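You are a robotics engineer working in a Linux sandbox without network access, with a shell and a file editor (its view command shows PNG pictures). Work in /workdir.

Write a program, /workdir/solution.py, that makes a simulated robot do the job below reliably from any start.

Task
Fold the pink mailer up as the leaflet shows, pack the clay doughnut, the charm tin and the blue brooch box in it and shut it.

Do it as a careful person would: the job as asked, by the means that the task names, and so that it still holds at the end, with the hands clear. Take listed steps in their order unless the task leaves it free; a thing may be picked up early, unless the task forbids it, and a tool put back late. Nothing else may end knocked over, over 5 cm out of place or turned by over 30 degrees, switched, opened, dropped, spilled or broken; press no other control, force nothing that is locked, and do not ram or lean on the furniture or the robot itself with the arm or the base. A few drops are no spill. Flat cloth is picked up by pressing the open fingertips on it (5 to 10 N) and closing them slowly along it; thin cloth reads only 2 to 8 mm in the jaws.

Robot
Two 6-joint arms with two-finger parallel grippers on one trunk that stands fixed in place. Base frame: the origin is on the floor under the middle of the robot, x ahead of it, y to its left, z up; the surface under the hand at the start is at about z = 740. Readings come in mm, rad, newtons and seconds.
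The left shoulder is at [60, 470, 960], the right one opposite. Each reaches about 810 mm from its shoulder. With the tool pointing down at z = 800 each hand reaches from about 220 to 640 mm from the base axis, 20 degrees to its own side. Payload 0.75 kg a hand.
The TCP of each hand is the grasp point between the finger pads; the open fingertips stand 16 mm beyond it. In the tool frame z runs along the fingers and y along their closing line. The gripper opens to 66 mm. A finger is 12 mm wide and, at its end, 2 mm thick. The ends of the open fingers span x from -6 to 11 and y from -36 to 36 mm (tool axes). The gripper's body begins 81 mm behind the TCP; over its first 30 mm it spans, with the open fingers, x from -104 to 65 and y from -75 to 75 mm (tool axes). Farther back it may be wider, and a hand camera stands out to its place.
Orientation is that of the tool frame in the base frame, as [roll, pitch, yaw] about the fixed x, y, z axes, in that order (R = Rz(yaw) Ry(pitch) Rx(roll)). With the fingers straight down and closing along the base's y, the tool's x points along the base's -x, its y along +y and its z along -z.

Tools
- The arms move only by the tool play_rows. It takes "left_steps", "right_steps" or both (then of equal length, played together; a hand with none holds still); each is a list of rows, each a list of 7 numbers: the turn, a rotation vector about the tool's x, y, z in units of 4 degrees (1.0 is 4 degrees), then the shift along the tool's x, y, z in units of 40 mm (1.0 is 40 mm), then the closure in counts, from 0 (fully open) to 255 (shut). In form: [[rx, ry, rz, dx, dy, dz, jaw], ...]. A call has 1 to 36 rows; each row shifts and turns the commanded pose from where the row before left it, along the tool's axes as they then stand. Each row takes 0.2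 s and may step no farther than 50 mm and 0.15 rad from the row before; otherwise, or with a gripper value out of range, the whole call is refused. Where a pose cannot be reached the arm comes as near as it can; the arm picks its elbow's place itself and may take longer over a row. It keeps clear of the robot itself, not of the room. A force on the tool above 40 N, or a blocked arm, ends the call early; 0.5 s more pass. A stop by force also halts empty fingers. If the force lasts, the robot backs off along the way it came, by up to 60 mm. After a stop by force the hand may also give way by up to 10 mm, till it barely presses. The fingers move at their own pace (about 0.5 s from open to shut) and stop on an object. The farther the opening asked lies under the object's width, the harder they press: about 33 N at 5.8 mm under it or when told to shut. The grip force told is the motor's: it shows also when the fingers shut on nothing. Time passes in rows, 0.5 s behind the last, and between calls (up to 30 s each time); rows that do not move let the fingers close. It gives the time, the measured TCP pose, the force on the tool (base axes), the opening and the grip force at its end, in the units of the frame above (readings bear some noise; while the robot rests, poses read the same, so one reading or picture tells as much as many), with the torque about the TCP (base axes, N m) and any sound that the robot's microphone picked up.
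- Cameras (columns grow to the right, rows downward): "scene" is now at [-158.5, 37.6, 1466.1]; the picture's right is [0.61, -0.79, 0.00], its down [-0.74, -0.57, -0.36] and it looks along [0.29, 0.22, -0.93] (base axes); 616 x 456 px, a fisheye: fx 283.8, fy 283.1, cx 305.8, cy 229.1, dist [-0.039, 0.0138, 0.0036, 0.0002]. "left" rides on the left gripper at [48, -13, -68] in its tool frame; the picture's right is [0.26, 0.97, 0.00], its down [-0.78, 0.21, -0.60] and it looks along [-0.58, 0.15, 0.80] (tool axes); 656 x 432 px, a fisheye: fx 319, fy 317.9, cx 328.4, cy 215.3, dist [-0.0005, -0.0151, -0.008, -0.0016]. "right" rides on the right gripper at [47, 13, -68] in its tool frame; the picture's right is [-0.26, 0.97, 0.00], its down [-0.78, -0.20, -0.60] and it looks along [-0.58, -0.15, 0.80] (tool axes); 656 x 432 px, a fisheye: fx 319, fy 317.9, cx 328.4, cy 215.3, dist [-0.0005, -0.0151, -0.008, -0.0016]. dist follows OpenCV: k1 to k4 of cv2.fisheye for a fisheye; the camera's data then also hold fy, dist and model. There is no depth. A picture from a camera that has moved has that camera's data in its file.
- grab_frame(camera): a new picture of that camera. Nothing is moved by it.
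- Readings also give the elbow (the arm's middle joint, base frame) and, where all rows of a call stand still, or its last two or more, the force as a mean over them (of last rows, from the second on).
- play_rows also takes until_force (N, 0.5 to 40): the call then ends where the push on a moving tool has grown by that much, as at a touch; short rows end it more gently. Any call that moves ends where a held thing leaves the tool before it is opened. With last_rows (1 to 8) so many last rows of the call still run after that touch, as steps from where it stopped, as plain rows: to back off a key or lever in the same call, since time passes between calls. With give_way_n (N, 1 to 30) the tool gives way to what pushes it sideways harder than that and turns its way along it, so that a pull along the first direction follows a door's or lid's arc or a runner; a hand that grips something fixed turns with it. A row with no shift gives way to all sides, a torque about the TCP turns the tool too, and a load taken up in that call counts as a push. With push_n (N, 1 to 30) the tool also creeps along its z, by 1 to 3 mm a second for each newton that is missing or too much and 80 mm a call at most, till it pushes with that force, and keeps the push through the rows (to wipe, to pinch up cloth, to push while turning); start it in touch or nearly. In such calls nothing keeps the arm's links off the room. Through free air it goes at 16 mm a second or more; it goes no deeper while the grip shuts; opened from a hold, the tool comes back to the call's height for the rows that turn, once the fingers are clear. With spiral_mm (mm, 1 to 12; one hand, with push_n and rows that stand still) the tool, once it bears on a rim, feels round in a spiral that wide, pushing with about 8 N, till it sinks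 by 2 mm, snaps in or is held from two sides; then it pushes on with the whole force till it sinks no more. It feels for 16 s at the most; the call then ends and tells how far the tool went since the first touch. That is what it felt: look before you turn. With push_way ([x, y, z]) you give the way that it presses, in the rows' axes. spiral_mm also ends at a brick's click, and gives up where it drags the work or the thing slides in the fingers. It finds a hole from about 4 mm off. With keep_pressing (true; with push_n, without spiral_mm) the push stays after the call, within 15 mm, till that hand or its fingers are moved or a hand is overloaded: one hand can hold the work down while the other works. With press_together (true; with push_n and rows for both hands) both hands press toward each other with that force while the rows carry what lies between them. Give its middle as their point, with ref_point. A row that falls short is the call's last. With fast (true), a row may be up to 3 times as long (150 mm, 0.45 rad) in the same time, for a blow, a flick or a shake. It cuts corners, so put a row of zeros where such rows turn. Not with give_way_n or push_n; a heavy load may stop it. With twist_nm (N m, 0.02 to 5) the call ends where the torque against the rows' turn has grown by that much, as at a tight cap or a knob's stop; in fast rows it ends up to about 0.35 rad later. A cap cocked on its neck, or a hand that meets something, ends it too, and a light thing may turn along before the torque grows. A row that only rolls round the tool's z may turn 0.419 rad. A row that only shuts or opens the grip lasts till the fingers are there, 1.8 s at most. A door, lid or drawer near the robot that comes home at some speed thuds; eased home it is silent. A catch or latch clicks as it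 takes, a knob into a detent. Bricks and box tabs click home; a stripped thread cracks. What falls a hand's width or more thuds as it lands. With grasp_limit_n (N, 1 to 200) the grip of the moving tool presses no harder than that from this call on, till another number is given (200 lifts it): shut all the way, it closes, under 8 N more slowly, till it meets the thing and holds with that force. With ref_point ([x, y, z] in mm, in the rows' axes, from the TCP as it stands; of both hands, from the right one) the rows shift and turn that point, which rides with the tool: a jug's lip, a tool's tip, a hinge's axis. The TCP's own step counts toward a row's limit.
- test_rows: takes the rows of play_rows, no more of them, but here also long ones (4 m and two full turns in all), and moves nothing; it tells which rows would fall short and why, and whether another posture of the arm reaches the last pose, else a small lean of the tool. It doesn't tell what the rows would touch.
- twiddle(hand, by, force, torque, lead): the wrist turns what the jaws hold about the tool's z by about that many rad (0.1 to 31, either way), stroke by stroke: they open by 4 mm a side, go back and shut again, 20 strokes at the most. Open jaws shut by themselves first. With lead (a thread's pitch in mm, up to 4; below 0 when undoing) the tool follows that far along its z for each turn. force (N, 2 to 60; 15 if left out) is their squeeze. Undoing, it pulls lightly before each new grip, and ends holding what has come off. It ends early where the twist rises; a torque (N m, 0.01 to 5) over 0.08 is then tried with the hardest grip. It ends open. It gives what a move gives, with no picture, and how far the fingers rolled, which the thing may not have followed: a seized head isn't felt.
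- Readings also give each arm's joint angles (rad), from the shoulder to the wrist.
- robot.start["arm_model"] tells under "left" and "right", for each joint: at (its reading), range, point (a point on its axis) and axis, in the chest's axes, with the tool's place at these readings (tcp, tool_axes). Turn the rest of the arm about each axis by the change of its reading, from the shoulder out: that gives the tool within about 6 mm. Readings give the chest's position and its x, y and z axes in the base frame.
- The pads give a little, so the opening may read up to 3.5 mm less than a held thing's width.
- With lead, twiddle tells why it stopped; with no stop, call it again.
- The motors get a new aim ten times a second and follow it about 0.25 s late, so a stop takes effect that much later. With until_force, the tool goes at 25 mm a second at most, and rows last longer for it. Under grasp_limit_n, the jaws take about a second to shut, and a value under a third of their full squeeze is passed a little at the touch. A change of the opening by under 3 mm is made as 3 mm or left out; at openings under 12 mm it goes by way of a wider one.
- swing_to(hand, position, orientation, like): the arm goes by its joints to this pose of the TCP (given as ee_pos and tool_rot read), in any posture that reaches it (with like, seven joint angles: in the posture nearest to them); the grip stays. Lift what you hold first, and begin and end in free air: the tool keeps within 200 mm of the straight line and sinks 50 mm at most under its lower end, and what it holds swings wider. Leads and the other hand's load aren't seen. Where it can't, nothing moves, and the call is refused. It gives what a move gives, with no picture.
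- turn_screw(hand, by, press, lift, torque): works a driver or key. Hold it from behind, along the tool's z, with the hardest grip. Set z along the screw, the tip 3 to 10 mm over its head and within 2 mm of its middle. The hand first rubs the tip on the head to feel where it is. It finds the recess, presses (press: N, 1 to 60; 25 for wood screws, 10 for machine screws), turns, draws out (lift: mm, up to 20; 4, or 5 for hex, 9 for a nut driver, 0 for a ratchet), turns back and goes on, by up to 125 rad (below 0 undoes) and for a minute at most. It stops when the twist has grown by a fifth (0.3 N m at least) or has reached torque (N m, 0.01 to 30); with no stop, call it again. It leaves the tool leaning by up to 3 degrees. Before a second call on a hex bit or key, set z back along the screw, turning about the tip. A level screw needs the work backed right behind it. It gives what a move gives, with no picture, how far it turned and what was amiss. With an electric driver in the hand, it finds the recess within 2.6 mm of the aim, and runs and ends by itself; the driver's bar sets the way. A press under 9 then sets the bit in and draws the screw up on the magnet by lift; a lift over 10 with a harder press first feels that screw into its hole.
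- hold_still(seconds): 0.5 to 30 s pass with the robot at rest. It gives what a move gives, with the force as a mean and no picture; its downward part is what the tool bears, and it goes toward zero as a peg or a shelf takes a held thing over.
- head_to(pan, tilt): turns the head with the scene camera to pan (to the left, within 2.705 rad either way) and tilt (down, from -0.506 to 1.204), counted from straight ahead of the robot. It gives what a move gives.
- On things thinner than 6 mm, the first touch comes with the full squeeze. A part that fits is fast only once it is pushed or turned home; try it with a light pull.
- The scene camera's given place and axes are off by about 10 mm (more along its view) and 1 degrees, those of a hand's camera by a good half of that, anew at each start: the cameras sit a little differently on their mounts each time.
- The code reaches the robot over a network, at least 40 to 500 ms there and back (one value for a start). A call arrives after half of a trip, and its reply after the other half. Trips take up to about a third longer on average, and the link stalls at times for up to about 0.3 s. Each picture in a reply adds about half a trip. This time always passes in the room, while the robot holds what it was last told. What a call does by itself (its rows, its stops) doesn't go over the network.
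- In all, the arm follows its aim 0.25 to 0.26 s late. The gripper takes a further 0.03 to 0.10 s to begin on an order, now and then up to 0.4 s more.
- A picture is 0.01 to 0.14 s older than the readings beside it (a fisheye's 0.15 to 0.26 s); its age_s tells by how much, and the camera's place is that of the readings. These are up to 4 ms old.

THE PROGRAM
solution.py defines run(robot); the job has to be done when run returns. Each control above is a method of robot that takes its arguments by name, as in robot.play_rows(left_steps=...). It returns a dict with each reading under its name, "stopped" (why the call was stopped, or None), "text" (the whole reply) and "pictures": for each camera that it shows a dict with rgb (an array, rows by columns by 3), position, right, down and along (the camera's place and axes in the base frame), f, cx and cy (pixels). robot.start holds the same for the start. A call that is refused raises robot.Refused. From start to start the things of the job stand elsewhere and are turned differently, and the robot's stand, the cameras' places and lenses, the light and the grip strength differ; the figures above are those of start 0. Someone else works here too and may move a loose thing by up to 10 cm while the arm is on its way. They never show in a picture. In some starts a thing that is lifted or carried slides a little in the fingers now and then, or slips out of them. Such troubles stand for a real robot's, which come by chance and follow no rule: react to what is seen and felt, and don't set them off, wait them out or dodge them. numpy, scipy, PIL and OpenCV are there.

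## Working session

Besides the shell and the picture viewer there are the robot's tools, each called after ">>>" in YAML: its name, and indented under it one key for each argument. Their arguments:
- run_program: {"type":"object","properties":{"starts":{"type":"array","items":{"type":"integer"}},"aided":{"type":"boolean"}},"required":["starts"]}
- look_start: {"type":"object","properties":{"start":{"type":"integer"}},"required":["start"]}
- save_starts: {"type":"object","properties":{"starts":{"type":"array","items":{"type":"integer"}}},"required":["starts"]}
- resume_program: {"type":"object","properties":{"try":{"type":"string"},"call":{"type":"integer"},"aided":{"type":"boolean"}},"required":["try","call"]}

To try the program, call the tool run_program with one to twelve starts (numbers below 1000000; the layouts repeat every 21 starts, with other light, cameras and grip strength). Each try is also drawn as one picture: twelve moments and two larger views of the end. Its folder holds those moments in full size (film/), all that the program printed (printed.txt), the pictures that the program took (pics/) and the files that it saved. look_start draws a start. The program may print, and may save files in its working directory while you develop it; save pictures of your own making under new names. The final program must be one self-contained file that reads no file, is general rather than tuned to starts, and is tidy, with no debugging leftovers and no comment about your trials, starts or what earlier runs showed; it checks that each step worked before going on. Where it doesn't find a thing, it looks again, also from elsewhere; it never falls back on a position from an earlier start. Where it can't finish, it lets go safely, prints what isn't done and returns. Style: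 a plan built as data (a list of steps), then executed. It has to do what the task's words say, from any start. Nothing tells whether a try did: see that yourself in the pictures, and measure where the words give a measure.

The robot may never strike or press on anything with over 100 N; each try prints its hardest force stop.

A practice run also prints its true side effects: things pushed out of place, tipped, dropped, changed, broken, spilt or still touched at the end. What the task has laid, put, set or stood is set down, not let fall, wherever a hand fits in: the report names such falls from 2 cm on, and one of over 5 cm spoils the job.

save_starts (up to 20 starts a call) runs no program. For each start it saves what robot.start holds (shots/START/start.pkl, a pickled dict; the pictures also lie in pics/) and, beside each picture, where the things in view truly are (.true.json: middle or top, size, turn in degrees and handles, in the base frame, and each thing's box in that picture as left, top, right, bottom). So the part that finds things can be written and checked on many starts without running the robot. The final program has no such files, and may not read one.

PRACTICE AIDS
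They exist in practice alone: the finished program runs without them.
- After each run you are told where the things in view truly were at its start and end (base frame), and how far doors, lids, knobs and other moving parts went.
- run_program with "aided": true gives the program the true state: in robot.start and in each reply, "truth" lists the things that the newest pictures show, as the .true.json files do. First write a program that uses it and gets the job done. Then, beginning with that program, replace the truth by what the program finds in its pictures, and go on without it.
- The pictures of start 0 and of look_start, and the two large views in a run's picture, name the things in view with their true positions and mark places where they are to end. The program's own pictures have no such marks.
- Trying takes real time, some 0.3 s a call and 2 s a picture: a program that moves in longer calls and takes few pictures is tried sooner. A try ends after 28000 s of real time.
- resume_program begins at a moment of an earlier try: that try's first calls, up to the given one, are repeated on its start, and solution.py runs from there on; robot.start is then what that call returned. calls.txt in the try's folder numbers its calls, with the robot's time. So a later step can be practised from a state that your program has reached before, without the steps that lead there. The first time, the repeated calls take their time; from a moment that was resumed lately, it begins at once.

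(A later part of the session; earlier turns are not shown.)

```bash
            fit = max(fits, key=lambda one: one.score)
        if not fit.sound:
            raise Trouble("the mailer does not look as it should")
        moved = np.linalg.norm((fit.mailer.place - self.place)[:2, 3])
        self.place, self.folds = fit.mailer.place, fit.mailer.folds
        for name, doubt in zip(CREASES, fit.doubt[3:]):
            if self.spreads[name] == UNSEEN and doubt < UNSEEN / 2:
                self.spreads[name] = LOOSE
                self.outcomes.pop(name, None)
        if moved > 35:
            raise Trouble("the mailer has been moved")

    def fold(self, name):
        """A crease's angle as it has been seen."""
        if name in self.outcomes:
            self.look(*CAMERAS)
        return self.folds[name]

    def park(self):
        for name, hand in self.hands.items():
            self.rig.swing(name, hand.over_table((260, 400, 260), (0, 0, -40)).tip, 1)

    def recover(self):
        """Bring both hands clear, the one that holds the mailer last."""
        for hand in sorted(self.hands.values(), key=lambda hand: hand.holding is not None):
            if self.place is not None:
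                hand.withdraw()
            hand.go(hand.here(up=max(TABLE + 150 - hand.arm.tip[2, 3], 0)))
        self.park()


def require(condition, complaint):
    if not condition:
        raise Trouble(complaint)


EOF
cat > src/f_prepare.py <<'EOF'
# ---------------------------------------------------------------- steps: getting ready

SURVEY_POSES = (((20, 70, 190), (0, 0, -60)), ((0, 80, 110), (25, -100, -150)),
                ((60, 60, 110), (25, -130, -20)), ((30, 90, 90), (30, -10, -90)))
WORKPLACES = [on_table(*place) for place in ((372, 0, 0), (370, -15, -2), (368, -30, -4), (362, -40, -6), (350, -40, -6))]
BLANK_RIM = blank_rim()[0]


def find_blank(job):
    job.park()
    for pan, tilt in ((0, 0.85), (0.5, 1.0), (-0.5, 1.0)):
        job.rig.turn_head(pan, tilt)
        picture = job.rig.picture("scene")
        place = search_mailer(picture, picture.told, {}, range(-180, 180, 3))
        if pan:
            job.rig.turn_head(0, 0.85)
        if place is not None:
            return place
    raise Trouble("the flat mailer is not in sight")


def calibrate(job):
    """Learn from the flat blank, whose shape is known, where the fingers and the cameras really are."""
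    job.place = find_blank(job)
    survey = job.survey = Survey(job.rig.arms, job.place)
    for name, hand in job.hands.items():
        x, y = np.clip(job.place[0, 3], 300, 400), np.clip(job.place[1, 3] * SIDE[name], -130, 330)
        seen = 0
        for offset, axes in SURVEY_POSES:
            hand.fly(hand.over_table(np.add((x, y, 0), offset), axes))
            job.rig.rest()
            seen += survey.add(name, job.rig.picture(name))
            survey.solve()
        hand.fly(hand.over_table((260, 400, 260), (0, 0, -40)))
        require(seen >= 3, f"the {name} camera does not find the flat mailer")
    survey.add_fingers()
    require(survey.solve() < 1, "the sightings of the flat mailer do not agree")
    job.place = survey.places[-1]
    aim_scene_camera(job)


def aim_scene_camera(job):
    fit = Fit([job.view("scene")], job.mailer, np.full(3 + len(CREASES), 0.3))
    require(fit.sound, "the head camera does not find the flat mailer")
    job.scene_nudge, job.scene_spread = job.scene_nudge + fit.eye_nudges[0], (2, 2.5)


def slide_path(start, goal):
    """Places of the blank on its way, on which it goes sideways sooner than forward."""
    shift, turning = (goal - start)[:2, 3], heading(inverse(start) @ goal)
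    return [on_table(*(start[:2, 3] + shift * (t ** 2 if shift[0] > 0 else t, t)), heading(start) + t * turning)
            for t in np.linspace(0, 1, 9)]


def swept(start, goal):
    return np.concatenate([carry(place, RIM_POINT[::4])[:, :2] for place in slide_path(start, goal)])


def distance(points, place):
    return np.linalg.norm(np.reshape(points, (-1, 2)) - place[:2], axis=1).min(initial=np.inf)


def choose_workplace(job):
    """Both hands reach all round the mailer only midway between them; there it must not touch the leaflet."""
    view = job.view("scene")
    rgb, places, lit = plan_view(view.picture, view.eye, ((240, -300), (720, 420)), 0, 3.0)
    paper = ndimage.binary_opening(coloured(lambda red, blue, light: blue / 0.2, rgb, lit) * lit > 0.5, np.ones((21, 21)))
    own = carry(inverse(job.place), places)
    paper &= (own[..., 0] > 285) | (np.abs(own[..., 1]) > np.where(own[..., 0] > 80, 150, 220))
    job.workplace = max(WORKPLACES, key=lambda goal: min(
        [15] + [distance(places[paper][:, :2], point) for point in swept(job.place, goal) if point[0] > 560]))


def easiest(name, points):
    """The most upright attitude in which a hand has leeway at all these points of the room."""
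    def rating(axes):
        room = min(leeway(name, pose(point, attitude(name, *axes))) for point in points)
        return min(room, 25) - 0.3 * axes[0] - 0.01 * abs(axes[2] + 60)

    leans = [(0, 0)] + [(lean, toward) for lean in (8, 16, 24, 32, 40) for toward in (-130, -95, -60, -25)]
    return max(((lean, toward, roll) for lean, toward in leans for roll in range(-210, 91, 15)), key=rating)


def slide_blank(job):
    """Drag the flat blank to the workplace under the tips of both hands."""
    rig, path = job.rig, slide_path(job.place, job.workplace)
    spots = {"left": (30, 120, 0), "right": (30, -150, 0)}
    axes = {name: easiest(name, [carry(place, spot) for place in path[::4]]) for name, spot in spots.items()}

    def over(name, place, height, force=(0, 0, 0)):
        point = carry(place, spots[name]) + (height + 3 * sin(axes[name][0])) * Z
        return Aim(pose(point, attitude(name, *axes[name])), 0, force)

    def pull(name, a, b):
        return 2.5 * unit(carry(b, spots[name]) - carry(a, spots[name])) - 6 * Z

    rig.move({name: over(name, path[0], 90) for name in SIDE}, 200, curved=True)
    rig.move({name: over(name, path[0], 18) for name in SIDE})
    rig.move({name: [over(name, path[0], 4), over(name, path[0], 4, -6 * Z)] for name in SIDE}, 30, False)
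    rig.move({name: [over(name, b, 4, pull(name, a, b)) for a, b in zip(path, path[1:])] for name in SIDE}, 50, False)
    rig.move({name: [over(name, path[-1], 4), over(name, path[-1], 50)] for name in SIDE}, 50)


def resurvey(job, aims):
    """Sight the flat blank from these aims, which also refines the calibration."""
    job.rig.move(aims, 200, curved=True)
    job.rig.rest()
    seen = [job.survey.add(name, job.rig.picture(name)) for name in aims]
    if job.survey.solve() > 1 or not all(seen):
        job.survey.forget_last_place()
        raise Trouble("the flat mailer is not where it was")
    job.place = job.survey.places[-1]


def centre_blank(job):
    left = job.hands["left"]
    for _ in range(4):
        off = inverse(job.workplace) @ job.place
        if np.linalg.norm(off[:2, 3]) < 10 and abs(heading(off)) < 3:
            break
        slide_blank(job)
        job.rig.move({name: hand.over_table((350, 230, 150), (10, -90, -90)) for name, hand in job.hands.items()},
                     200, curved=True)
        job.place = job.workplace
        job.look(*CAMERAS, anywhere=True)
    else:
        raise Trouble("the flat mailer does not slide to where both hands reach it")
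    job.survey.places.append(job.place)
    for point, axes in (((0, 150, 150), (10, -90, -90)), ((-22, 150, 70), (45, -95, 0))):
        resurvey(job, {name: hand.at(point, axes, OPEN) for name, hand in job.hands.items()})
    left.bend_wrist(-1)
    resurvey(job, {"left": left.at((30, 130, 80), (45, -100, -80))})
    for hand in job.hands.values():
        hand.stand_by()
    aim_scene_camera(job)


# ---------------------------------------------------------------- steps: the three things

GRIP_HEIGHT, GENTLE = 7.0, 6.0
WITHIN_REACH = (200, -600), (720, 600)
WORK_ZONE = 335         # the hands come close to the table within this far of the workplace's middle line


def around(place, reach):
    return place[:2, 3] - reach, place[:2, 3] + reach


def leaning(degrees, lean):
    """Tool axes that point toward that bearing, with the camera ahead and the jaws level."""
    return turn(Z * np.radians(degrees)) @ attitude("left", lean, 0, 180)


def locate(job, thing):
    """Find a thing on the table with the head camera, or else with the hands' cameras."""
    view = job.view("scene")
    found = thing.search(view.picture, view.eye, WITHIN_REACH, 4.0)
    for name, y in (("right", 300), ("left", 380), ("right", 60), ("left", 140)):
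        if not found:
            hand = job.hands[name]
            hand.fly(hand.over_table((400, y, 270), (0, 0, -10)))
            view = job.view(name)
            found = thing.search(view.picture, view.eye, WITHIN_REACH, 3.0)
            job.park()
    require(found, f"the {thing.name} is not in sight")
    job.things[thing.name] = found[0]


def look_closely(hand, thing):
    """Find a thing again under the hand, and tell how far it lies from where it was thought to be."""
    job, view = hand.job, hand.job.view(hand.name)
    before = job.things.pop(thing.name)
    found = thing.search(view.picture, view.eye, around(before, 150), 3.0)
    found = found and thing.search(view.picture, view.eye, around(found[0], 90), 1.5)
    require(found, f"the {thing.name} is not where it was")
    job.things[thing.name] = found[0]
    change = inverse(before) @ found[0]
    return np.linalg.norm(change[:2, 3]) + 30 * abs(sin(heading(change)))


def choose_grip(job, thing, leans):
    """The hand, the pose of its fingertips, the lean and the width with which a thing is best taken."""
    place = job.things[thing.name]
    others = [other[:2, 3] for name, other in job.things.items() if name != thing.name]

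    def rating(grip):
        name, tip, lean, width = grip
        points = carry(tip, OPEN_HAND - TIP)
        room = min(distance(others, point) for point in points[points[:, 2] < TABLE + 30]) - 32
        ahead = (points[:, 0] - 0.3 * (points[:, 2] - TABLE)).max() - 570
        return (min(leeway(name, tip), 20) + 2 * min(room, 5) - 0.3 * max(ahead, 0) - 0.2 * lean - 0.3 * width
                + 0.03 * SIDE[name] * place[1, 3] - 0.5 * abs(joints(name, tip)[5]))

    grips = [(name, pose(carry(place, GRIP_HEIGHT * Z), leaning(heading(place) + degrees, lean)), lean, width)
             for name in SIDE for degrees, width in thing.grips() for lean in leans]
    return max((grip for grip in grips if leeway(*grip[:2]) > 8), key=rating, default=None)


def pick_up(job, thing, leans):
    """Take a thing and lift it; gives the hand and its lean."""
    for _ in range(4):
        grip = choose_grip(job, thing, leans)
        require(grip, f"the {thing.name} is out of reach")
        name, tip, lean, width = grip
        hand, thought = job.hands[name], job.things[thing.name]
        if hand.other.arm.tip[2, 3] < TABLE + 200:
            hand.other.fly(hand.other.over_table((260, 400, 260), (0, 0, -40)))
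        hand.fly(Aim(pose(30 * Z) @ tip @ pose(-70 * Z), OPEN))
        if look_closely(hand, thing) < 20:
            break
    for back in (38, 0):
        place = job.things[thing.name]
        turning = (heading(inverse(thought) @ place) + 90) % 180 - 90
        aimed = pose(carry(place, GRIP_HEIGHT * Z), turn(Z * np.radians(turning)) @ tip[:3, :3])
        hand.go(Aim(aimed @ pose(-back * Z)), speed=80)
        require(not back or look_closely(hand, thing) < 7, f"the {thing.name} has been moved")
    require(hand.arm.miss[2] < 6, f"the fingers do not get down beside the {thing.name}")
    hand.settle()
    hand.work(*[hand.here(0)] * 3, grasp_limit_n=GENTLE)
    require(abs(hand.arm.opening - width) < 6, f"the {thing.name} is not between the fingers")
    del job.things[thing.name]
    carry_through(hand, thing, hand.here(up=25, back=25))
    return hand, lean


def carry_through(hand, thing, *aims, curved=False):
    hand.rig.move({hand.name: list(aims)}, 120, curved=curved)
    require(hand.arm.opening > thing.width - 9, f"the {thing.name} has slipped out of the fingers")


def set_down(hand, thing, tip):
    carry_through(hand, thing, Aim(pose(10 * Z) @ tip))
    hand.settle()
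    hand.work(Aim(tip), Aim(tip, force=-2 * Z), speed=30)
    require(hand.arm.opening > thing.width - 9, f"the {thing.name} has slipped out of the fingers")
    hand.work(*[Aim(tip, hand.arm.opening + 9)] * 3, grasp_limit_n=200)


def set_aside(job, thing, keep_off):
    """Move a thing to a free spot beside the workplace, clear of these points."""
    hand, lean = pick_up(job, thing, range(-40, 41, 10))
    others = [place[:2, 3] for place in job.things.values()]
    spots = [hand.flip * (x, y, TABLE + GRIP_HEIGHT) + job.workplace[1, 3] * Y for y in (400, 470) for x in (420, 320, 500)]
    spot = max(spots, key=lambda spot: min(distance(others, spot) - 35, distance(keep_off, spot), 60))
    start = hand.arm.motors[5]
    tip = max((pose(spot, leaning(degrees, lean)) for degrees in range(0, 360, 10)),
              key=lambda tip: min(leeway(hand.name, tip), 30) - 3 * abs(joints(hand.name, tip)[5] - start))
    carry_through(hand, thing, Aim(pose(45 * Z) @ tip))
    set_down(hand, thing, tip)
    job.things[thing.name] = on_table(*spot[:2], 0)
    hand.go(hand.here(back=30), hand.here(OPEN, back=70, up=30), speed=100)
    look_closely(hand, thing)
    hand.fly(hand.over_table((260, 400, 260), (0, 0, -40)))


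def clear_workplace(job):
    path = swept(job.place, job.workplace)
    for _ in range(2 * len(THINGS)):
        for thing in THINGS:
            locate(job, thing)
        in_the_way = [thing for thing in THINGS for spot in [job.things[thing.name][:2, 3]]
                      if abs(spot[1] - job.workplace[1, 3]) < WORK_ZONE or distance(path, spot) < 45]
        if not in_the_way:
            return
        set_aside(job, min(in_the_way, key=lambda thing: job.things[thing.name][:2, 3].sum()), path)
    raise Trouble("the workplace does not get clear")


def pack(job, thing, spot, lean):
    """Set a thing on the mailer's floor. The hand comes leaning from the front, under the lid's flaps."""
    if thing.name in job.packed:
        return
    if thing.name not in job.things:
        locate(job, thing)
    if choose_grip(job, thing, [lean]) is None:
        set_aside(job, thing, carry(job.place, RIMS["floor"][0] * 1.5)[:, :2])
    hand, _ = pick_up(job, thing, [lean])

    def over(x, y, z, leant):
        return Aim(job.place @ pose((x, y, z), leaning(0, leant)))

    carry_through(hand, thing, over(-45, SIDE[hand.name] * 190, 80, 28), curved=True)
    job.look(hand.name, "scene")
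    x, y = spot
    carry_through(hand, thing, over(-30, SIDE[hand.name] * 150, 84, 28), over(min(x, 0), y, 84, 28), over(x, y, 50, 28))
    tip = over(x, y, CARD + GRIP_HEIGHT, lean).tip
    set_down(hand, thing, tip)
    job.packed[thing.name] = spot
    hand.go(over(x, y, 34, lean), over(x, y, 55, 28), over(min(x, 0), y, 80, 28), speed=80)
    hand.go(over(-45, SIDE[hand.name] * 190, 100, 28))


EOF
cat > src/g_fold.py <<'EOF'
# ---------------------------------------------------------------- steps: holding the mailer still

INSIDE = 20, -65, 90        # the attitude of a hand that presses on the floor between the raised walls
UPRIGHT = 0, -90, 0, -20    # that of a hand on a side wall, pitched away from the lid


def press_floor(hand, spot, axes, force, rise=30):
    """Pin the mailer to the table with the shut fingertips."""
    if hand.holding == "floor":
        hand.go(hand.here(), hand.here(up=rise), hand.at((*spot, rise + 2), axes), speed=120)
    else:
        let_go(hand)
        hand.fly(hand.at((-30, 150, 110), axes, 0))
        hand.look()
        hand.go(hand.at((spot[0] - 8, spot[1] + 25, 85), axes), hand.at((*spot, 22), axes))
    hand.holding = "floor"
    hand.work(hand.at((*spot, 6.5), axes), hand.at((*spot, 6.5), axes, force=-force * Z))


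def pinch_wall(hand):
    """Hold the mailer by the finished side wall."""
    def astride(height, opening, force=0):
        return hand.at((-25, 85, height), UPRIGHT, opening, -force * Z)

    if hand.holding != "wall":
        let_go(hand)
        hand.fly(hand.at((-30, 170, 130), (10, -90, 0, -20), 34))
        hand.go(astride(90, 34))
        hand.look()
        hand.go(astride(70, 34), astride(25, 34), speed=100)
        hand.settle(1.2)
        hand.holding = "wall"
        hand.work(*[astride(25, 0)] * 4, astride(25, 0, 14))
        require(4 < hand.arm.opening < 13, "the side wall is not between the fingers")


def shift(hand, goal):
    """Slide the mailer by its side wall."""
    pinch_wall(hand)
    if np.linalg.norm(nudge_of(inverse(goal) @ hand.job.place) * np.repeat([1, 0.15], 3)) > 10:
        tip = goal @ inverse(hand.job.place) @ hand.arm.aim.tip
        hand.work(hand.here(force=-2 * Z), Aim(tip, force=-2 * Z), Aim(tip, force=-14 * Z), speed=60)
        hand.job.place = pose(hand.arm.miss * (1, 1, 0)) @ goal


def hold_still(hand, spot):
    if hand.job.spreads[hand.crease("inner")] == LOCKED:
        pinch_wall(hand)
    elif hand.holding != "floor" or np.linalg.norm(hand.outer_finger()[:2] - spot) > 12:
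        press_floor(hand, spot, INSIDE, 18)


def span_ears(hand):
    """Hold the front and the back wall upright by drawing their folded ears together."""
    def across(height, opening, force=0, y=71):
        return hand.at((0, y, height), (55, -90, -90), opening, -force * Z)

    let_go(hand)
    hand.fly(across(110, 44, y=130))
    hand.look()
    hand.go(across(68, 44))
    hand.settle()
    hand.holding = "ears"
    for stage in ((52, 44, 4), (48, 34, 6), (44, 24, 8), (40, 14, 10)):
        hand.work(across(*stage), across(*stage), speed=30)
    hand.expect(["front", "back"], (85, 85))


def let_go(hand):
    if hand.holding == "floor":
        hand.go(hand.here(), hand.here(up=50, back=35))
    elif hand.holding == "wall":
        hand.go(hand.here(0), hand.here(30), hand.here(30), hand.here(30, up=65), speed=100)
    elif hand.holding == "ears":
        hand.go(hand.here(), hand.here(up=45), speed=50)
    if hand.holding:
        hand.holding = None
        hand.go(Aim(pose(hand.job.place[:3, :3] @ (hand.flip * (-15, 100, 30))) @ hand.arm.aim.tip))
        hand.stand_by()


# ---------------------------------------------------------------- steps: front and back wall

END = {"front": -1, "back": 1}
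ON_FLAT = {"front": ((4, -25), (30, -95, -70)), "back": ((-5, -30), (40, -35, -90))}


def skim(hand, x, y, z, force=(0, 0, 0), lean=14):
    """An aim for the outer finger of the open hand, which points inward."""
    return hand.at((x, y, z), (lean, -90, 0), OPEN, force, 1)


def edge_height(hand, flap, x, y):
    return carry(panel_frames(hand.job.folds)[hand.crease(flap)], hand.flip * (x, y, 0))[2]


def get_under(hand, flaps, x, edge, length, lift, raised):
    """Lift a flat flap by friction on its cut edge, which leaves it a little bent, then slip a finger under it."""
    def feel(y, lean):
        return [skim(hand, x, y + 5, 0, lean=lean), skim(hand, x, y + 5, 0, -Z, lean)] + [
            skim(hand, x, y, z, -3.5 * Y, lean) for z in np.linspace(0, 2.4, 7)]

    def arc(z, push=3.5, lean=14, inset=0):
        a = np.degrees(np.arcsin(z / (length - inset)))
        return skim(hand, x, felt - length + (length - inset) * cos(a), 1.3 + z,
                    (0, -push * cos(a), min(z / 20, 1) - push * sin(a)), lean)

    hand.fly(skim(hand, x, edge + 12, 60))
    hand.look()
    for _ in range(3):
        hand.go(skim(hand, x, edge + 8, 12))
        hand.look()
        hand.go(skim(hand, x, edge + 6, 9))
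        hand.settle(2.5)
        felt = edge
        if edge_height(hand, flaps[-1], x, edge) < 3.5:
            hand.work(*feel(edge, 14), speed=20)
            felt = np.clip(hand.outer_finger()[1], edge - 3, edge + 3)
            steps = np.linspace(0, lift, 2 + lift // 5)[1:]
            hand.work(arc(1.6), arc(2.2), *map(arc, steps), speed=30)
            hand.rig.rest(1)
            hand.work(*[arc(z) for z in steps[-2::-1] if z > 7], arc(6), arc(6, 1.5), arc(6, 0),
                      skim(hand, x, felt + 9, 7), speed=30)
        hand.work(*feel(felt - 0.5, 18), speed=20)
        hand.work(arc(4, 3, 25, 2), arc(8, 3, 35, 4), arc(10, 2, 48, 7), arc(10, 1, 58, 10))
        hand.expect(flaps, raised, np.zeros(len(flaps)))
        hand.look()
        if edge_height(hand, flaps[-1], x, edge) > 8:
            return
        hand.go(skim(hand, x, edge + 12, 14, lean=40), skim(hand, x, edge + 12, 40))
    raise Trouble(f"the finger does not get under the {hand.crease(flaps[-1])}")


def raise_wall(job, wall, most):
    """Push the front or the back wall up from below; it springs about half way back."""
    hand, holder, s, ear = job.hands["left"], job.hands["right"], END[wall], wall + " ear"
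    if job.fold(wall) > 42:
        return
    spot, axes = ON_FLAT[wall]

    def pushing(angle, share=1.0):
        force = share * np.interp(angle, (0, 12, 30, 55, 80, 105), (0, 6, 6, 4, 4, 7))
        pitch = min(1.2 * angle, 30) if wall == "back" else min(angle, 20)
        off = 1.5 + np.interp(angle - pitch, (0, 30, 70), (0, 4.5, 8))
        point = s * (FRONT + 48 * cos(angle) + off * sin(angle)), 70, 1.5 + 48 * sin(angle) - 1.5 * cos(angle)
        return hand.at(point, (58, -90, 0, -s * pitch), OPEN, force * np.array([-s * sin(angle), 0, cos(angle)]), 1)

    def together(aims, speed):
        against = [holder.here(force=(-0.5 * aim.force[0], 0, -23)) for aim in aims]
        job.rig.move({hand.name: aims, holder.name: against}, speed, False)

    press_floor(holder, (spot[0], spot[1] + 12), axes, 16, 40)
    way_in = [skim(hand, s * x, y, 7, -2 * Y, 58) for x, y in ((85, 122), (96, 104), (103, 90), (104, 70))]
    way_in.append(skim(hand, s * 104, 70, 7, -0.5 * Y, 58))
    if job.folds[wall] < 14:
        get_under(hand, [ear], s * 80, 137.7, 52.7, 28, 19)
        press_floor(holder, (s * 40, 120), axes, 12)
        hand.look()
    else:
        hand.fly(skim(hand, s * 85, 160, 60, lean=58))
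        hand.go(skim(hand, s * 85, 150, 7, lean=58))
    hand.work(*way_in)
    press_floor(holder, spot, axes, 23, 40)
    hand.expect([wall, ear], (max(job.folds[wall], 14), 30))
    job.look("left", "right")
    hand.expect([wall, ear], (52, 12), (25, 12), (3, 12), (3, 45))
    for angle in np.linspace(20, most, 3):
        together([pushing(angle - 8), pushing(angle)], 40)
    job.rig.rest(4)
    together([pushing(0.75 * most, 0.5), pushing(0.25 * most, 0)], 60)
    hand.go(skim(hand, s * 100, 150, most / 5 + 3, lean=58), skim(hand, s * 60, 170, 80, lean=30))
    hand.look()
    require(job.fold(wall) > 42, f"the {wall} wall has not come up")


def set_wall(job, wall):
    """Grip the wall's end and bend it well past upright, so that it stays nearly upright."""
    hand, s = job.hands["left"], END[wall]
    if job.fold(wall) > 68:
        return
    steepest = 70 if wall == "front" else 50

    def grip(angle, opening=0, force=0, radius=46, y=73):
        point = s * (FRONT + radius * cos(angle)), y, 1.5 + radius * sin(angle)
        return hand.at(point, (52, -90, -90, s * (90 - np.clip(angle, steepest, 133))), opening, -force * Z)

    let_go(hand.other)
    hand.bend_wrist(-1)
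    hand.fly(grip(job.folds[wall] + 6, 36, 0, 105, 150))
    hand.look()
    hand.go(grip(job.folds[wall] + 6, 36, 0, 105, 150), grip(job.folds[wall] + 6, 36), speed=80)
    hand.settle()
    start = max(job.folds[wall], steepest - 4)
    hand.work(grip(start, 20), *[grip(start)] * 3)
    hand.expect([wall, wall + " ear"], (78, 0), (55, 10))
    for angle in np.linspace(start, 135, 4)[1:]:
        hand.work(*[grip(a, 0, np.interp(a, (start, 90, 135), (3, 7, 11))) for a in (angle - 16, angle - 8, angle)])
    job.rig.rest(10)
    hand.work(*[grip(angle, 0, force) for angle, force in ((120, 6), (105, 3), (90, 1), (79, 0))])
    hand.work(grip(79, 36), grip(79, 36), grip(79, 36, 0, 105, 150), speed=100)
    hand.go(hand.at((0, 200, 120), (52, -90, -90)))
    hand.look()
    require(job.fold(wall) > 68, f"the {wall} wall does not stay up")


# ---------------------------------------------------------------- steps: ears and side walls

SIDE_FLAPS = ["outer", "top", "inner"]


def fold_ear(job, side, wall, least):
    """Sweep an ear in with the shut fingers, well past square, unless it stands at that angle already."""
    hand, s, ear = job.hands[side], END[wall], wall + " ear"
    if hand.fold(ear) > least:
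        return

    def behind(angle, height, share=1.0, gap=5, radius=38):
        frame = panel_frames({wall: upright, "left " + ear: angle})["left " + ear]
        point = carry(frame, (s * (FRONT + height - 5), EAR_CREASE + radius, -gap))
        return hand.at((*point[:2], height), (52, -80, 0), 0, 2 * share * (frame[:3, 2] - Z * (not stiff)))

    hand.bend_wrist(1)
    let_go(hand)
    hand.other.bend_wrist(1)
    hold_still(hand.other, (-10, 12))
    stiff = hand.other.holding == "wall"
    upright, most = (88, 156 + 4 * s) if stiff else (80, 142)
    start = np.clip(job.folds[hand.crease(ear)] - 22, 0, 45)
    hand.fly(hand.at((s * (70 - start), 175, 80), (52, -80, 0), 0))
    hand.look()
    hand.go(behind(start, 40, 0, 24 - start / 4, 80), behind(start, 36, 0, 22 - start / 4), speed=100)
    hand.expect([ear], 90, 60, 30, 0)
    sweep = np.linspace(start, most, int((most - start) / 11))[1:]
    hand.work(*[behind(angle, np.interp(angle, (60, most), (36, 24))) for angle in sweep], speed=50)
    job.rig.rest(6)
    rest = 0.4 * most + 35
    hand.work(behind(rest + 36, 21, 0.7), behind(rest + 18, 17, 0.4), behind(rest, 14, 0), speed=50)
    hand.work(behind(rest - 12, 14, 0), behind(rest - 28, 14, 0, 8), hand.at((s * 16, 150, 68), (52, -80, 0)), speed=80)
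    hand.go(hand.at((0, 180, 95), (45, -80, 0)))
    hand.look()
    require(hand.fold(ear) > least, f"the {hand.crease(ear)} does not stay in")


def raise_side(job, side):
    hand = job.hands[side]
    if hand.fold("outer") > 30:
        return

    def pushing(angle, share=1.0, radius=100):
        return skim(hand, -8, SIDEWALL + radius * cos(angle) + 2 * sin(angle), 1.5 + radius * sin(angle),
                    2.6 * share * np.array([0, -sin(angle), cos(angle)]), 58)

    hold_still(hand.other, (-4, 38))
    get_under(hand, SIDE_FLAPS, -8, 200, 55, 16, (6, 3.5, 3))
    hand.expect(SIDE_FLAPS, (46, 1, 1), (84, 1, 1), (20, 1, 1), (5, 20, 20), (2, 1, 1))
    for angle in (30, 60, 88):
        hand.work(pushing(angle - 20), pushing(angle - 10), pushing(angle), speed=50)
    job.rig.rest(4)
    hand.work(pushing(75, 0.6), pushing(60, 0.2), pushing(45, 0), pushing(35, 0), pushing(35, 0, 135), speed=80)
    hand.look()
    require(hand.fold("outer") > 30, f"the {side} side wall has not come up")


def roll_side(job, side):
    """Roll the inner wall over the ears, pinch it against the outer one and press its tabs into their slots."""
    hand = job.hands[side]

    def rolling(outer, bend, radius, lean, opening, push=0, down=0):
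        top = min(0.8 * bend, 95)
        frame = panel_frames({"left outer": outer, "left top": top, "left inner": bend - top})["left inner"]
        axes = lean, -90, 0, -20 * np.clip((56 - lean) / 40, 0, 1)
        return hand.at(carry(frame, (-4, 148.2 + radius, -1)), axes, opening, push * frame[:3, 2] - down * Z, -1)

    def astride(height, width=10, opening=0, down=0):
        return hand.at((-3, SIDEWALL + 1 - width / 2, height), UPRIGHT, opening, -down * Z)

    def on_top(height, down=0):
        return hand.at((0, 83, height), (10, -90, 0, -20), 0, -down * Z)

    if job.spreads[hand.other.crease("inner")] == LOCKED:
        pinch_wall(hand.other)
    else:
        span_ears(hand.other)
    hand.fly(hand.at((-6, 200, 85), (50, -90, 0), OPEN, finger=-1))
    hand.look()
    job.rig.heard = ""
    hand.expect(SIDE_FLAPS, (90, 82, 97), (50, 50, 45), (85, 60, 60), (46, 20, 20))
    hand.work(rolling(40, 0, 44, 50, OPEN), rolling(65, 0, 42, 52, OPEN, 1), rolling(90, 0, 40, 54, OPEN, 2, 1))
    hand.work(rolling(92, 22, 38, 54, OPEN, 4, 2), rolling(92, 45, 38, 52, OPEN, 4, 1), rolling(92, 68, 38, 42, 64, 5),
              rolling(90, 90, 38, 28, 58, 0, 5), rolling(90, 112, 38, 14, 52, 0, 5), rolling(90, 135, 38, 4, 44, 0, 5))
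    hand.work(astride(15, 30, 36, 2))
    hand.work(astride(15, 22), astride(15, 14), *[astride(15)] * 3)
    require(hand.arm.opening < 13, f"the {side} inner wall does not go down behind the ears")
    hand.work(*[astride(15)] * 4, grasp_limit_n=6)
    for height, down in ((13, 10), (11, 16), (9, 20)):
        hand.work(*[astride(height, down=down)] * 3)
    hand.work(*[astride(12, opening=opening) for opening in (0, 14, 14, 24, 24)], astride(75, opening=24),
              speed=80, grasp_limit_n=200)
    hand.go(*[on_top(68)] * 3)
    hand.settle(1.2)
    hand.work(*[on_top(58, down) for down in (0, 6, 12, 12)], on_top(80))
    require("click" in job.rig.heard, f"the tabs of the {side} wall have not clicked home")
    job.lock({hand.crease(name): angle for name, angle in zip(
        SIDE_FLAPS + ["front ear", "back ear", "front", "back"], (89.5, 82, 97, 89.5, 89.5, 89, 89))})
    hand.go(hand.at((-30, 170, 130), (10, -90, 0, -20), 34))
    if hand.other.holding == "ears":
        for ear in ("front ear", "back ear"):
            hand.other.expect([ear], 72, 95, 45)
        let_go(hand.other)
    hand.look()


# ---------------------------------------------------------------- steps: the lid

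LID_HINGE = np.array([FRONT, 0, 54.7])
LID_LENGTH = TUCK - LID
WING_PLACES = {"left": on_table(365, 50, 0), "right": on_table(345, -20, 0)}


def turn_wing(job, side):
    """Grip a wing of the upright lid from above and turn it forward."""
    hand = job.hands[side]
    if hand.fold("wing") > 50:
        return

    def grip(angle, opening=0, back=0):
        radius = 24 + back * sin(28)
        point = FRONT - radius * sin(angle), WING_CREASE + radius * cos(angle), 126 + back * cos(28)
        return hand.at(point, (28, angle - 90, angle - 90), opening)

    let_go(hand)
    shift(hand.other, WING_PLACES[side])
    start = max(job.folds[hand.crease("wing")], 0)
    hand.fly(grip(start, 36, 70))
    hand.look()
    hand.go(grip(start, 36, 50), grip(start, 36), speed=80)
    hand.settle()
    hand.work(*[grip(start)] * 4)
    hand.expect(["wing"], 65, 35, 0)
    hand.work(*map(grip, np.linspace(start, 115, 13)[1:]))
    job.rig.rest(3)
    hand.work(*map(grip, (100, 85, 66)))
    hand.work(grip(66, 30), grip(66, 30), grip(66, 30, 70), speed=80)
    hand.go(astride_wing(hand, 62, 30, 10, up=40))
    hand.look()
    require(hand.fold("wing") > 50, f"the {side} wing has not turned")


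def astride_wing(hand, angle, back=0, spare=0, push=0, up=0):
    """The jaws round the outside of the corner between the lid and a wing that stands at that angle."""
    half = angle / 2
    inward = -np.array([cos(half), sin(half), 0])
    point = (FRONT, WING_CREASE, 120 + up) + (31 * sin(half) - 1.5 * cos(half) - 4.5 - back) * inward
    return hand.at(point, (27, half - 180, half - 180), min(OPEN, 62 * cos(half) + 3 * sin(half) + spare), push * inward)


def set_wing(job, side):
    """Pinch the wing nearly flat against the lid, so that it springs back to square."""
    hand = job.hands[side]
    if hand.fold("wing") > 88:
        return
    shift(hand.other, WING_PLACES[side])
    if hand.outer_finger()[1] > 160:
        hand.fly(hand.at((60, 170, 180), (20, -100, -90), OPEN))
    hand.go(astride_wing(hand, 62, 30, 10, up=40))
    hand.look()
    start = job.folds[hand.crease("wing")]
    hand.go(astride_wing(hand, start, 12, 10), speed=80)
    hand.settle()
    hand.work(astride_wing(hand, start, 0, 10), astride_wing(hand, start, 0, 3), astride_wing(hand, start, push=1), speed=30)
    hand.expect(["wing"], 94, 65)
    hand.work(*[astride_wing(hand, angle, push=1) for angle in np.linspace(start, 158, 15)[1:]])
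    job.rig.rest(6)
    hand.work(*[astride_wing(hand, angle) for angle in (140, 120, 100, 88)], astride_wing(hand, 88, 4, 16),
              astride_wing(hand, 88, 14, 16), astride_wing(hand, 88, 34, 16, up=40), speed=60)
    hand.go(hand.at((50, 150, 190), (15, -100, -90), OPEN))
    hand.look()
    require(hand.fold("wing") > 88, f"the {side} wing does not stay square")


def turn_tuck(job):
    hand = job.hands["left"]
    if job.fold("tuck") > 42:
        return

    def grip(angle, opening=0, radius=22, down=0):
        point = LID_HINGE + (-radius * sin(angle), 0.47 * (radius - 22), LID_LENGTH + radius * cos(angle))
        return hand.at(point, (25, -90, -90, -angle), opening, -down * Z)

    shift(hand.other, WING_PLACES["left"])
    let_go(hand.other)
    start = max(job.folds["tuck"], 0)
    hand.fly(hand.at((60, 120, 240), (20, -100, -100), 40), grip(start, 40, 62))
    job.look("left", "right")
    hand.go(grip(start, 40, 60), grip(start, 40), speed=80)
    hand.settle()
    hand.work(*[grip(start)] * 4, grip(start, down=5))
    hand.expect(["tuck"], 51, 25, 0)
    hand.work(*[grip(angle, down=5) for angle in np.linspace(start, 96, 15)[1:]])
    job.rig.rest(2)
    hand.work(grip(85, down=3), grip(70, down=2), grip(55))
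    hand.work(grip(55, 30), grip(55, 30), grip(55, 30, 75), speed=80)
    hand.go(hand.at((-20, 170, 210), (25, -90, -90, -30)))
    hand.stand_by()
    job.look("left", "right")
    require(job.fold("tuck") > 42, "the tuck flap has not turned")


def shut_lid(job):
    """Bend the tuck flap past square, carry it in behind the front wall and press the lid home."""
    hand = job.hands["left"]

    def on_tuck(lid, tuck, pitch, opening, down=0, up=0):
        point = carry(panel_frames({"back": 90, "lid": lid, "tuck": tuck})["tuck"], (TUCK + 26, 0, 0))
        return hand.at(point + (2.5 + up) * Z, (32, -90, -90, pitch), opening, (down / 7, 0, -down), -1)

    def astride(lid, tuck, down):
        half, slope = tuck / 2, lid + tuck / 2
        corner = LID_HINGE + LID_LENGTH * np.array([-sin(lid), 0, cos(lid)])
        point = corner - (26 * sin(half) - 1.5 * cos(half) - 1) * np.array([cos(slope), 0, sin(slope)])
        axes = np.interp(lid, (10, 50), (32, 20)), -90, -90, 90 - slope
        return hand.at(point, axes, 52 * cos(half) + 3 * sin(half), -down * Z)

    def on_lid(lid, opening, pitch, down=0, up=2):
        point = LID_HINGE + 83 * np.array([-sin(lid), 0, cos(lid)]) + up * np.array([cos(lid), 0, sin(lid)])
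        return hand.at(point, (20, -90, -90, pitch), opening, -down * Z, 1)

    hand.other.stand_by()
    hand.fly(hand.at((0, 150, 240), (25, -90, -90, -15), 56))
    hand.go(on_tuck(job.folds["lid"], job.folds["tuck"], -15, 56, up=40))
    job.look("left", "right")
    lid, tuck = job.folds["lid"], job.folds["tuck"]
    hand.go(on_tuck(lid, tuck, 5, 56, up=12))
    hand.settle(1.2)
    hand.expect(["lid", "tuck"], (91, 90), (55, 65), (25, 60), (2, 55), (75, 60))
    for stage in ((0, tuck, 5, 56, 1), (2, 72, 18, 56, 5), (4, 95, 35, 54, 9), (4, 95, 36, 44, 9)):
        hand.work(on_tuck(*stage), speed=30)
    for stage in ((5, 98, 9), (7, 110, 7), (15, 110, 6), (25, 110, 4.5), (35, 110, 3.5), (45, 110, 3), (55, 110, 2),
                  (62, 110, 2), (68, 110, 2), (73, 110, 2)):
        hand.work(astride(*stage), astride(*stage), speed=30)
    hand.work(*[on_lid(73, opening, pitch, 3) for opening, pitch in ((44, -38), (56, -34), (OPEN, -10), (OPEN, 10))],
              speed=30)
    for lid, down in ((80, 6), (86, 8), (90, 8), (91, 12)):
        hand.work(on_lid(lid, OPEN, 10, down), speed=30)
    job.rig.rest(8)
    hand.work(on_lid(90, OPEN, 10, up=80), speed=60)
    hand.stand_by()
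    job.rig.rest(3)
    job.look(*CAMERAS)
    require(job.fold("lid") > 86, "the lid does not stay shut")


EOF
cat > src/h_plan.py <<'EOF'
# ---------------------------------------------------------------- the plan

PLAN = [
    ("find the mailer and calibrate on it", calibrate),
    ("choose where to fold", choose_workplace),
    ("clear that place", clear_workplace),
    ("slide the flat mailer there", centre_blank),
    ("raise the back wall", raise_wall, "back", 92),
    ("raise the front wall", raise_wall, "front", 88),
    ("crease the front wall", set_wall, "front"),
    ("crease the back wall", set_wall, "back"),
    ("fold the right back ear in", fold_ear, "right", "back", 72),
    ("fold the right front ear in", fold_ear, "right", "front", 72),
    ("fold the left back ear in", fold_ear, "left", "back", 72),
    ("fold the left front ear in", fold_ear, "left", "front", 72),
    ("raise the left side wall", raise_side, "left"),
    ("roll the left side wall over and lock it", roll_side, "left"),
    ("square the right back ear", fold_ear, "right", "back", 87),
    ("square the right front ear", fold_ear, "right", "front", 87),
    ("raise the right side wall", raise_side, "right"),
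    ("roll the right side wall over and lock it", roll_side, "right"),
    ("turn the lid's right wing", turn_wing, "right"),
    ("crease the lid's right wing", set_wing, "right"),
    ("turn the lid's left wing", turn_wing, "left"),
    ("crease the lid's left wing", set_wing, "left"),
    ("fold the tuck flap", turn_tuck),
    ("pack the clay doughnut", pack, DOUGHNUT, (28, 0), 28),
    ("pack the charm tin", pack, TIN, (-19, -30), 5),
    ("pack the blue brooch box", pack, BROOCH_BOX, (-20, 31), 5),
    ("shut the lid", shut_lid),
]
ATTEMPTS = 4


def carry_out(job, action, *arguments):
    """Do one step. After trouble, get clear, look again and try anew; gives the last trouble if it stays undone."""
    for attempt in range(ATTEMPTS):
        try:
            if attempt:
                job.recover()
                if job.workplace is not None:
                    job.review()
            return action(job, *arguments)
        except (Trouble, job.rig.robot.Refused) as trouble:
            complaint = trouble
    return complaint


def run(robot):
    job = Job(robot)
    for index, (_, *step) in enumerate(PLAN):
        complaint = carry_out(job, *step)
        if complaint:
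            print(f"Stopped, because {complaint}. Not done: " + "; ".join(words for words, *_ in PLAN[index:]) + ".")
            carry_out(job, Job.recover)
            return
    print("The mailer is folded, packed and shut.")
EOF
python3 - <<'EOF'
s=open('/workdir/src/e_job.py').read()
s=s.replace('def look(self, *cameras):\n        """Find','def look(self, *cameras, anywhere=False):\n        """Find').replace("if moved > 35:","if moved > 35 and not anywhere:")
s=s.replace('''        self.park()


def require''','''        self.park()

    def review(self):
        """Look at the mailer afresh from all sides."""
        view = self.view("scene")
        place = search_mailer(view.picture, view.eye, self.folds, heading(self.place) + np.arange(-48, 49, 4))
        y = (self.place if place is None else place)[1, 3]
        self.rig.move({name: hand.over_table((330, np.clip(y * SIDE[name] + 210, 60, 420), 190), (15, -90, -70))
                       for name, hand in self.hands.items()}, 200, curved=True)
        self.look(*CAMERAS, anywhere=True)


def require''')
open('/workdir/src/e_job.py','w').write(s)
s=open('/workdir/src/d_rig.py').read()
s=s.replace('''    def rest(self, seconds=0.5):''','''    def turn_head(self, pan, tilt):
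        self.take(self.robot.head_to(pan=float(pan), tilt=tilt))

    def rest(self, seconds=0.5):''')
s=s.replace('''        self.sightings, self.finger_pictures, self.fingers = [], {}, {}
''','''        self.sightings, self.finger_pictures, self.fingers = [], {}, {}
        self.solve()
''').replace('''    def add_fingers(self):''','''    def forget_last_place(self):
        self.sightings = [sighting for sighting in self.sightings if sighting[2] < len(self.places) - 1]
        self.solve()

    def add_fingers(self):''')
open('/workdir/src/d_rig.py','w').write(s)
EOF
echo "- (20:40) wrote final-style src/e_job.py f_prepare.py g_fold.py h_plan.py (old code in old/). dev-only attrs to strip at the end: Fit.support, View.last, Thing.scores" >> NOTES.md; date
```

```text
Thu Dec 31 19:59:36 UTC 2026
```

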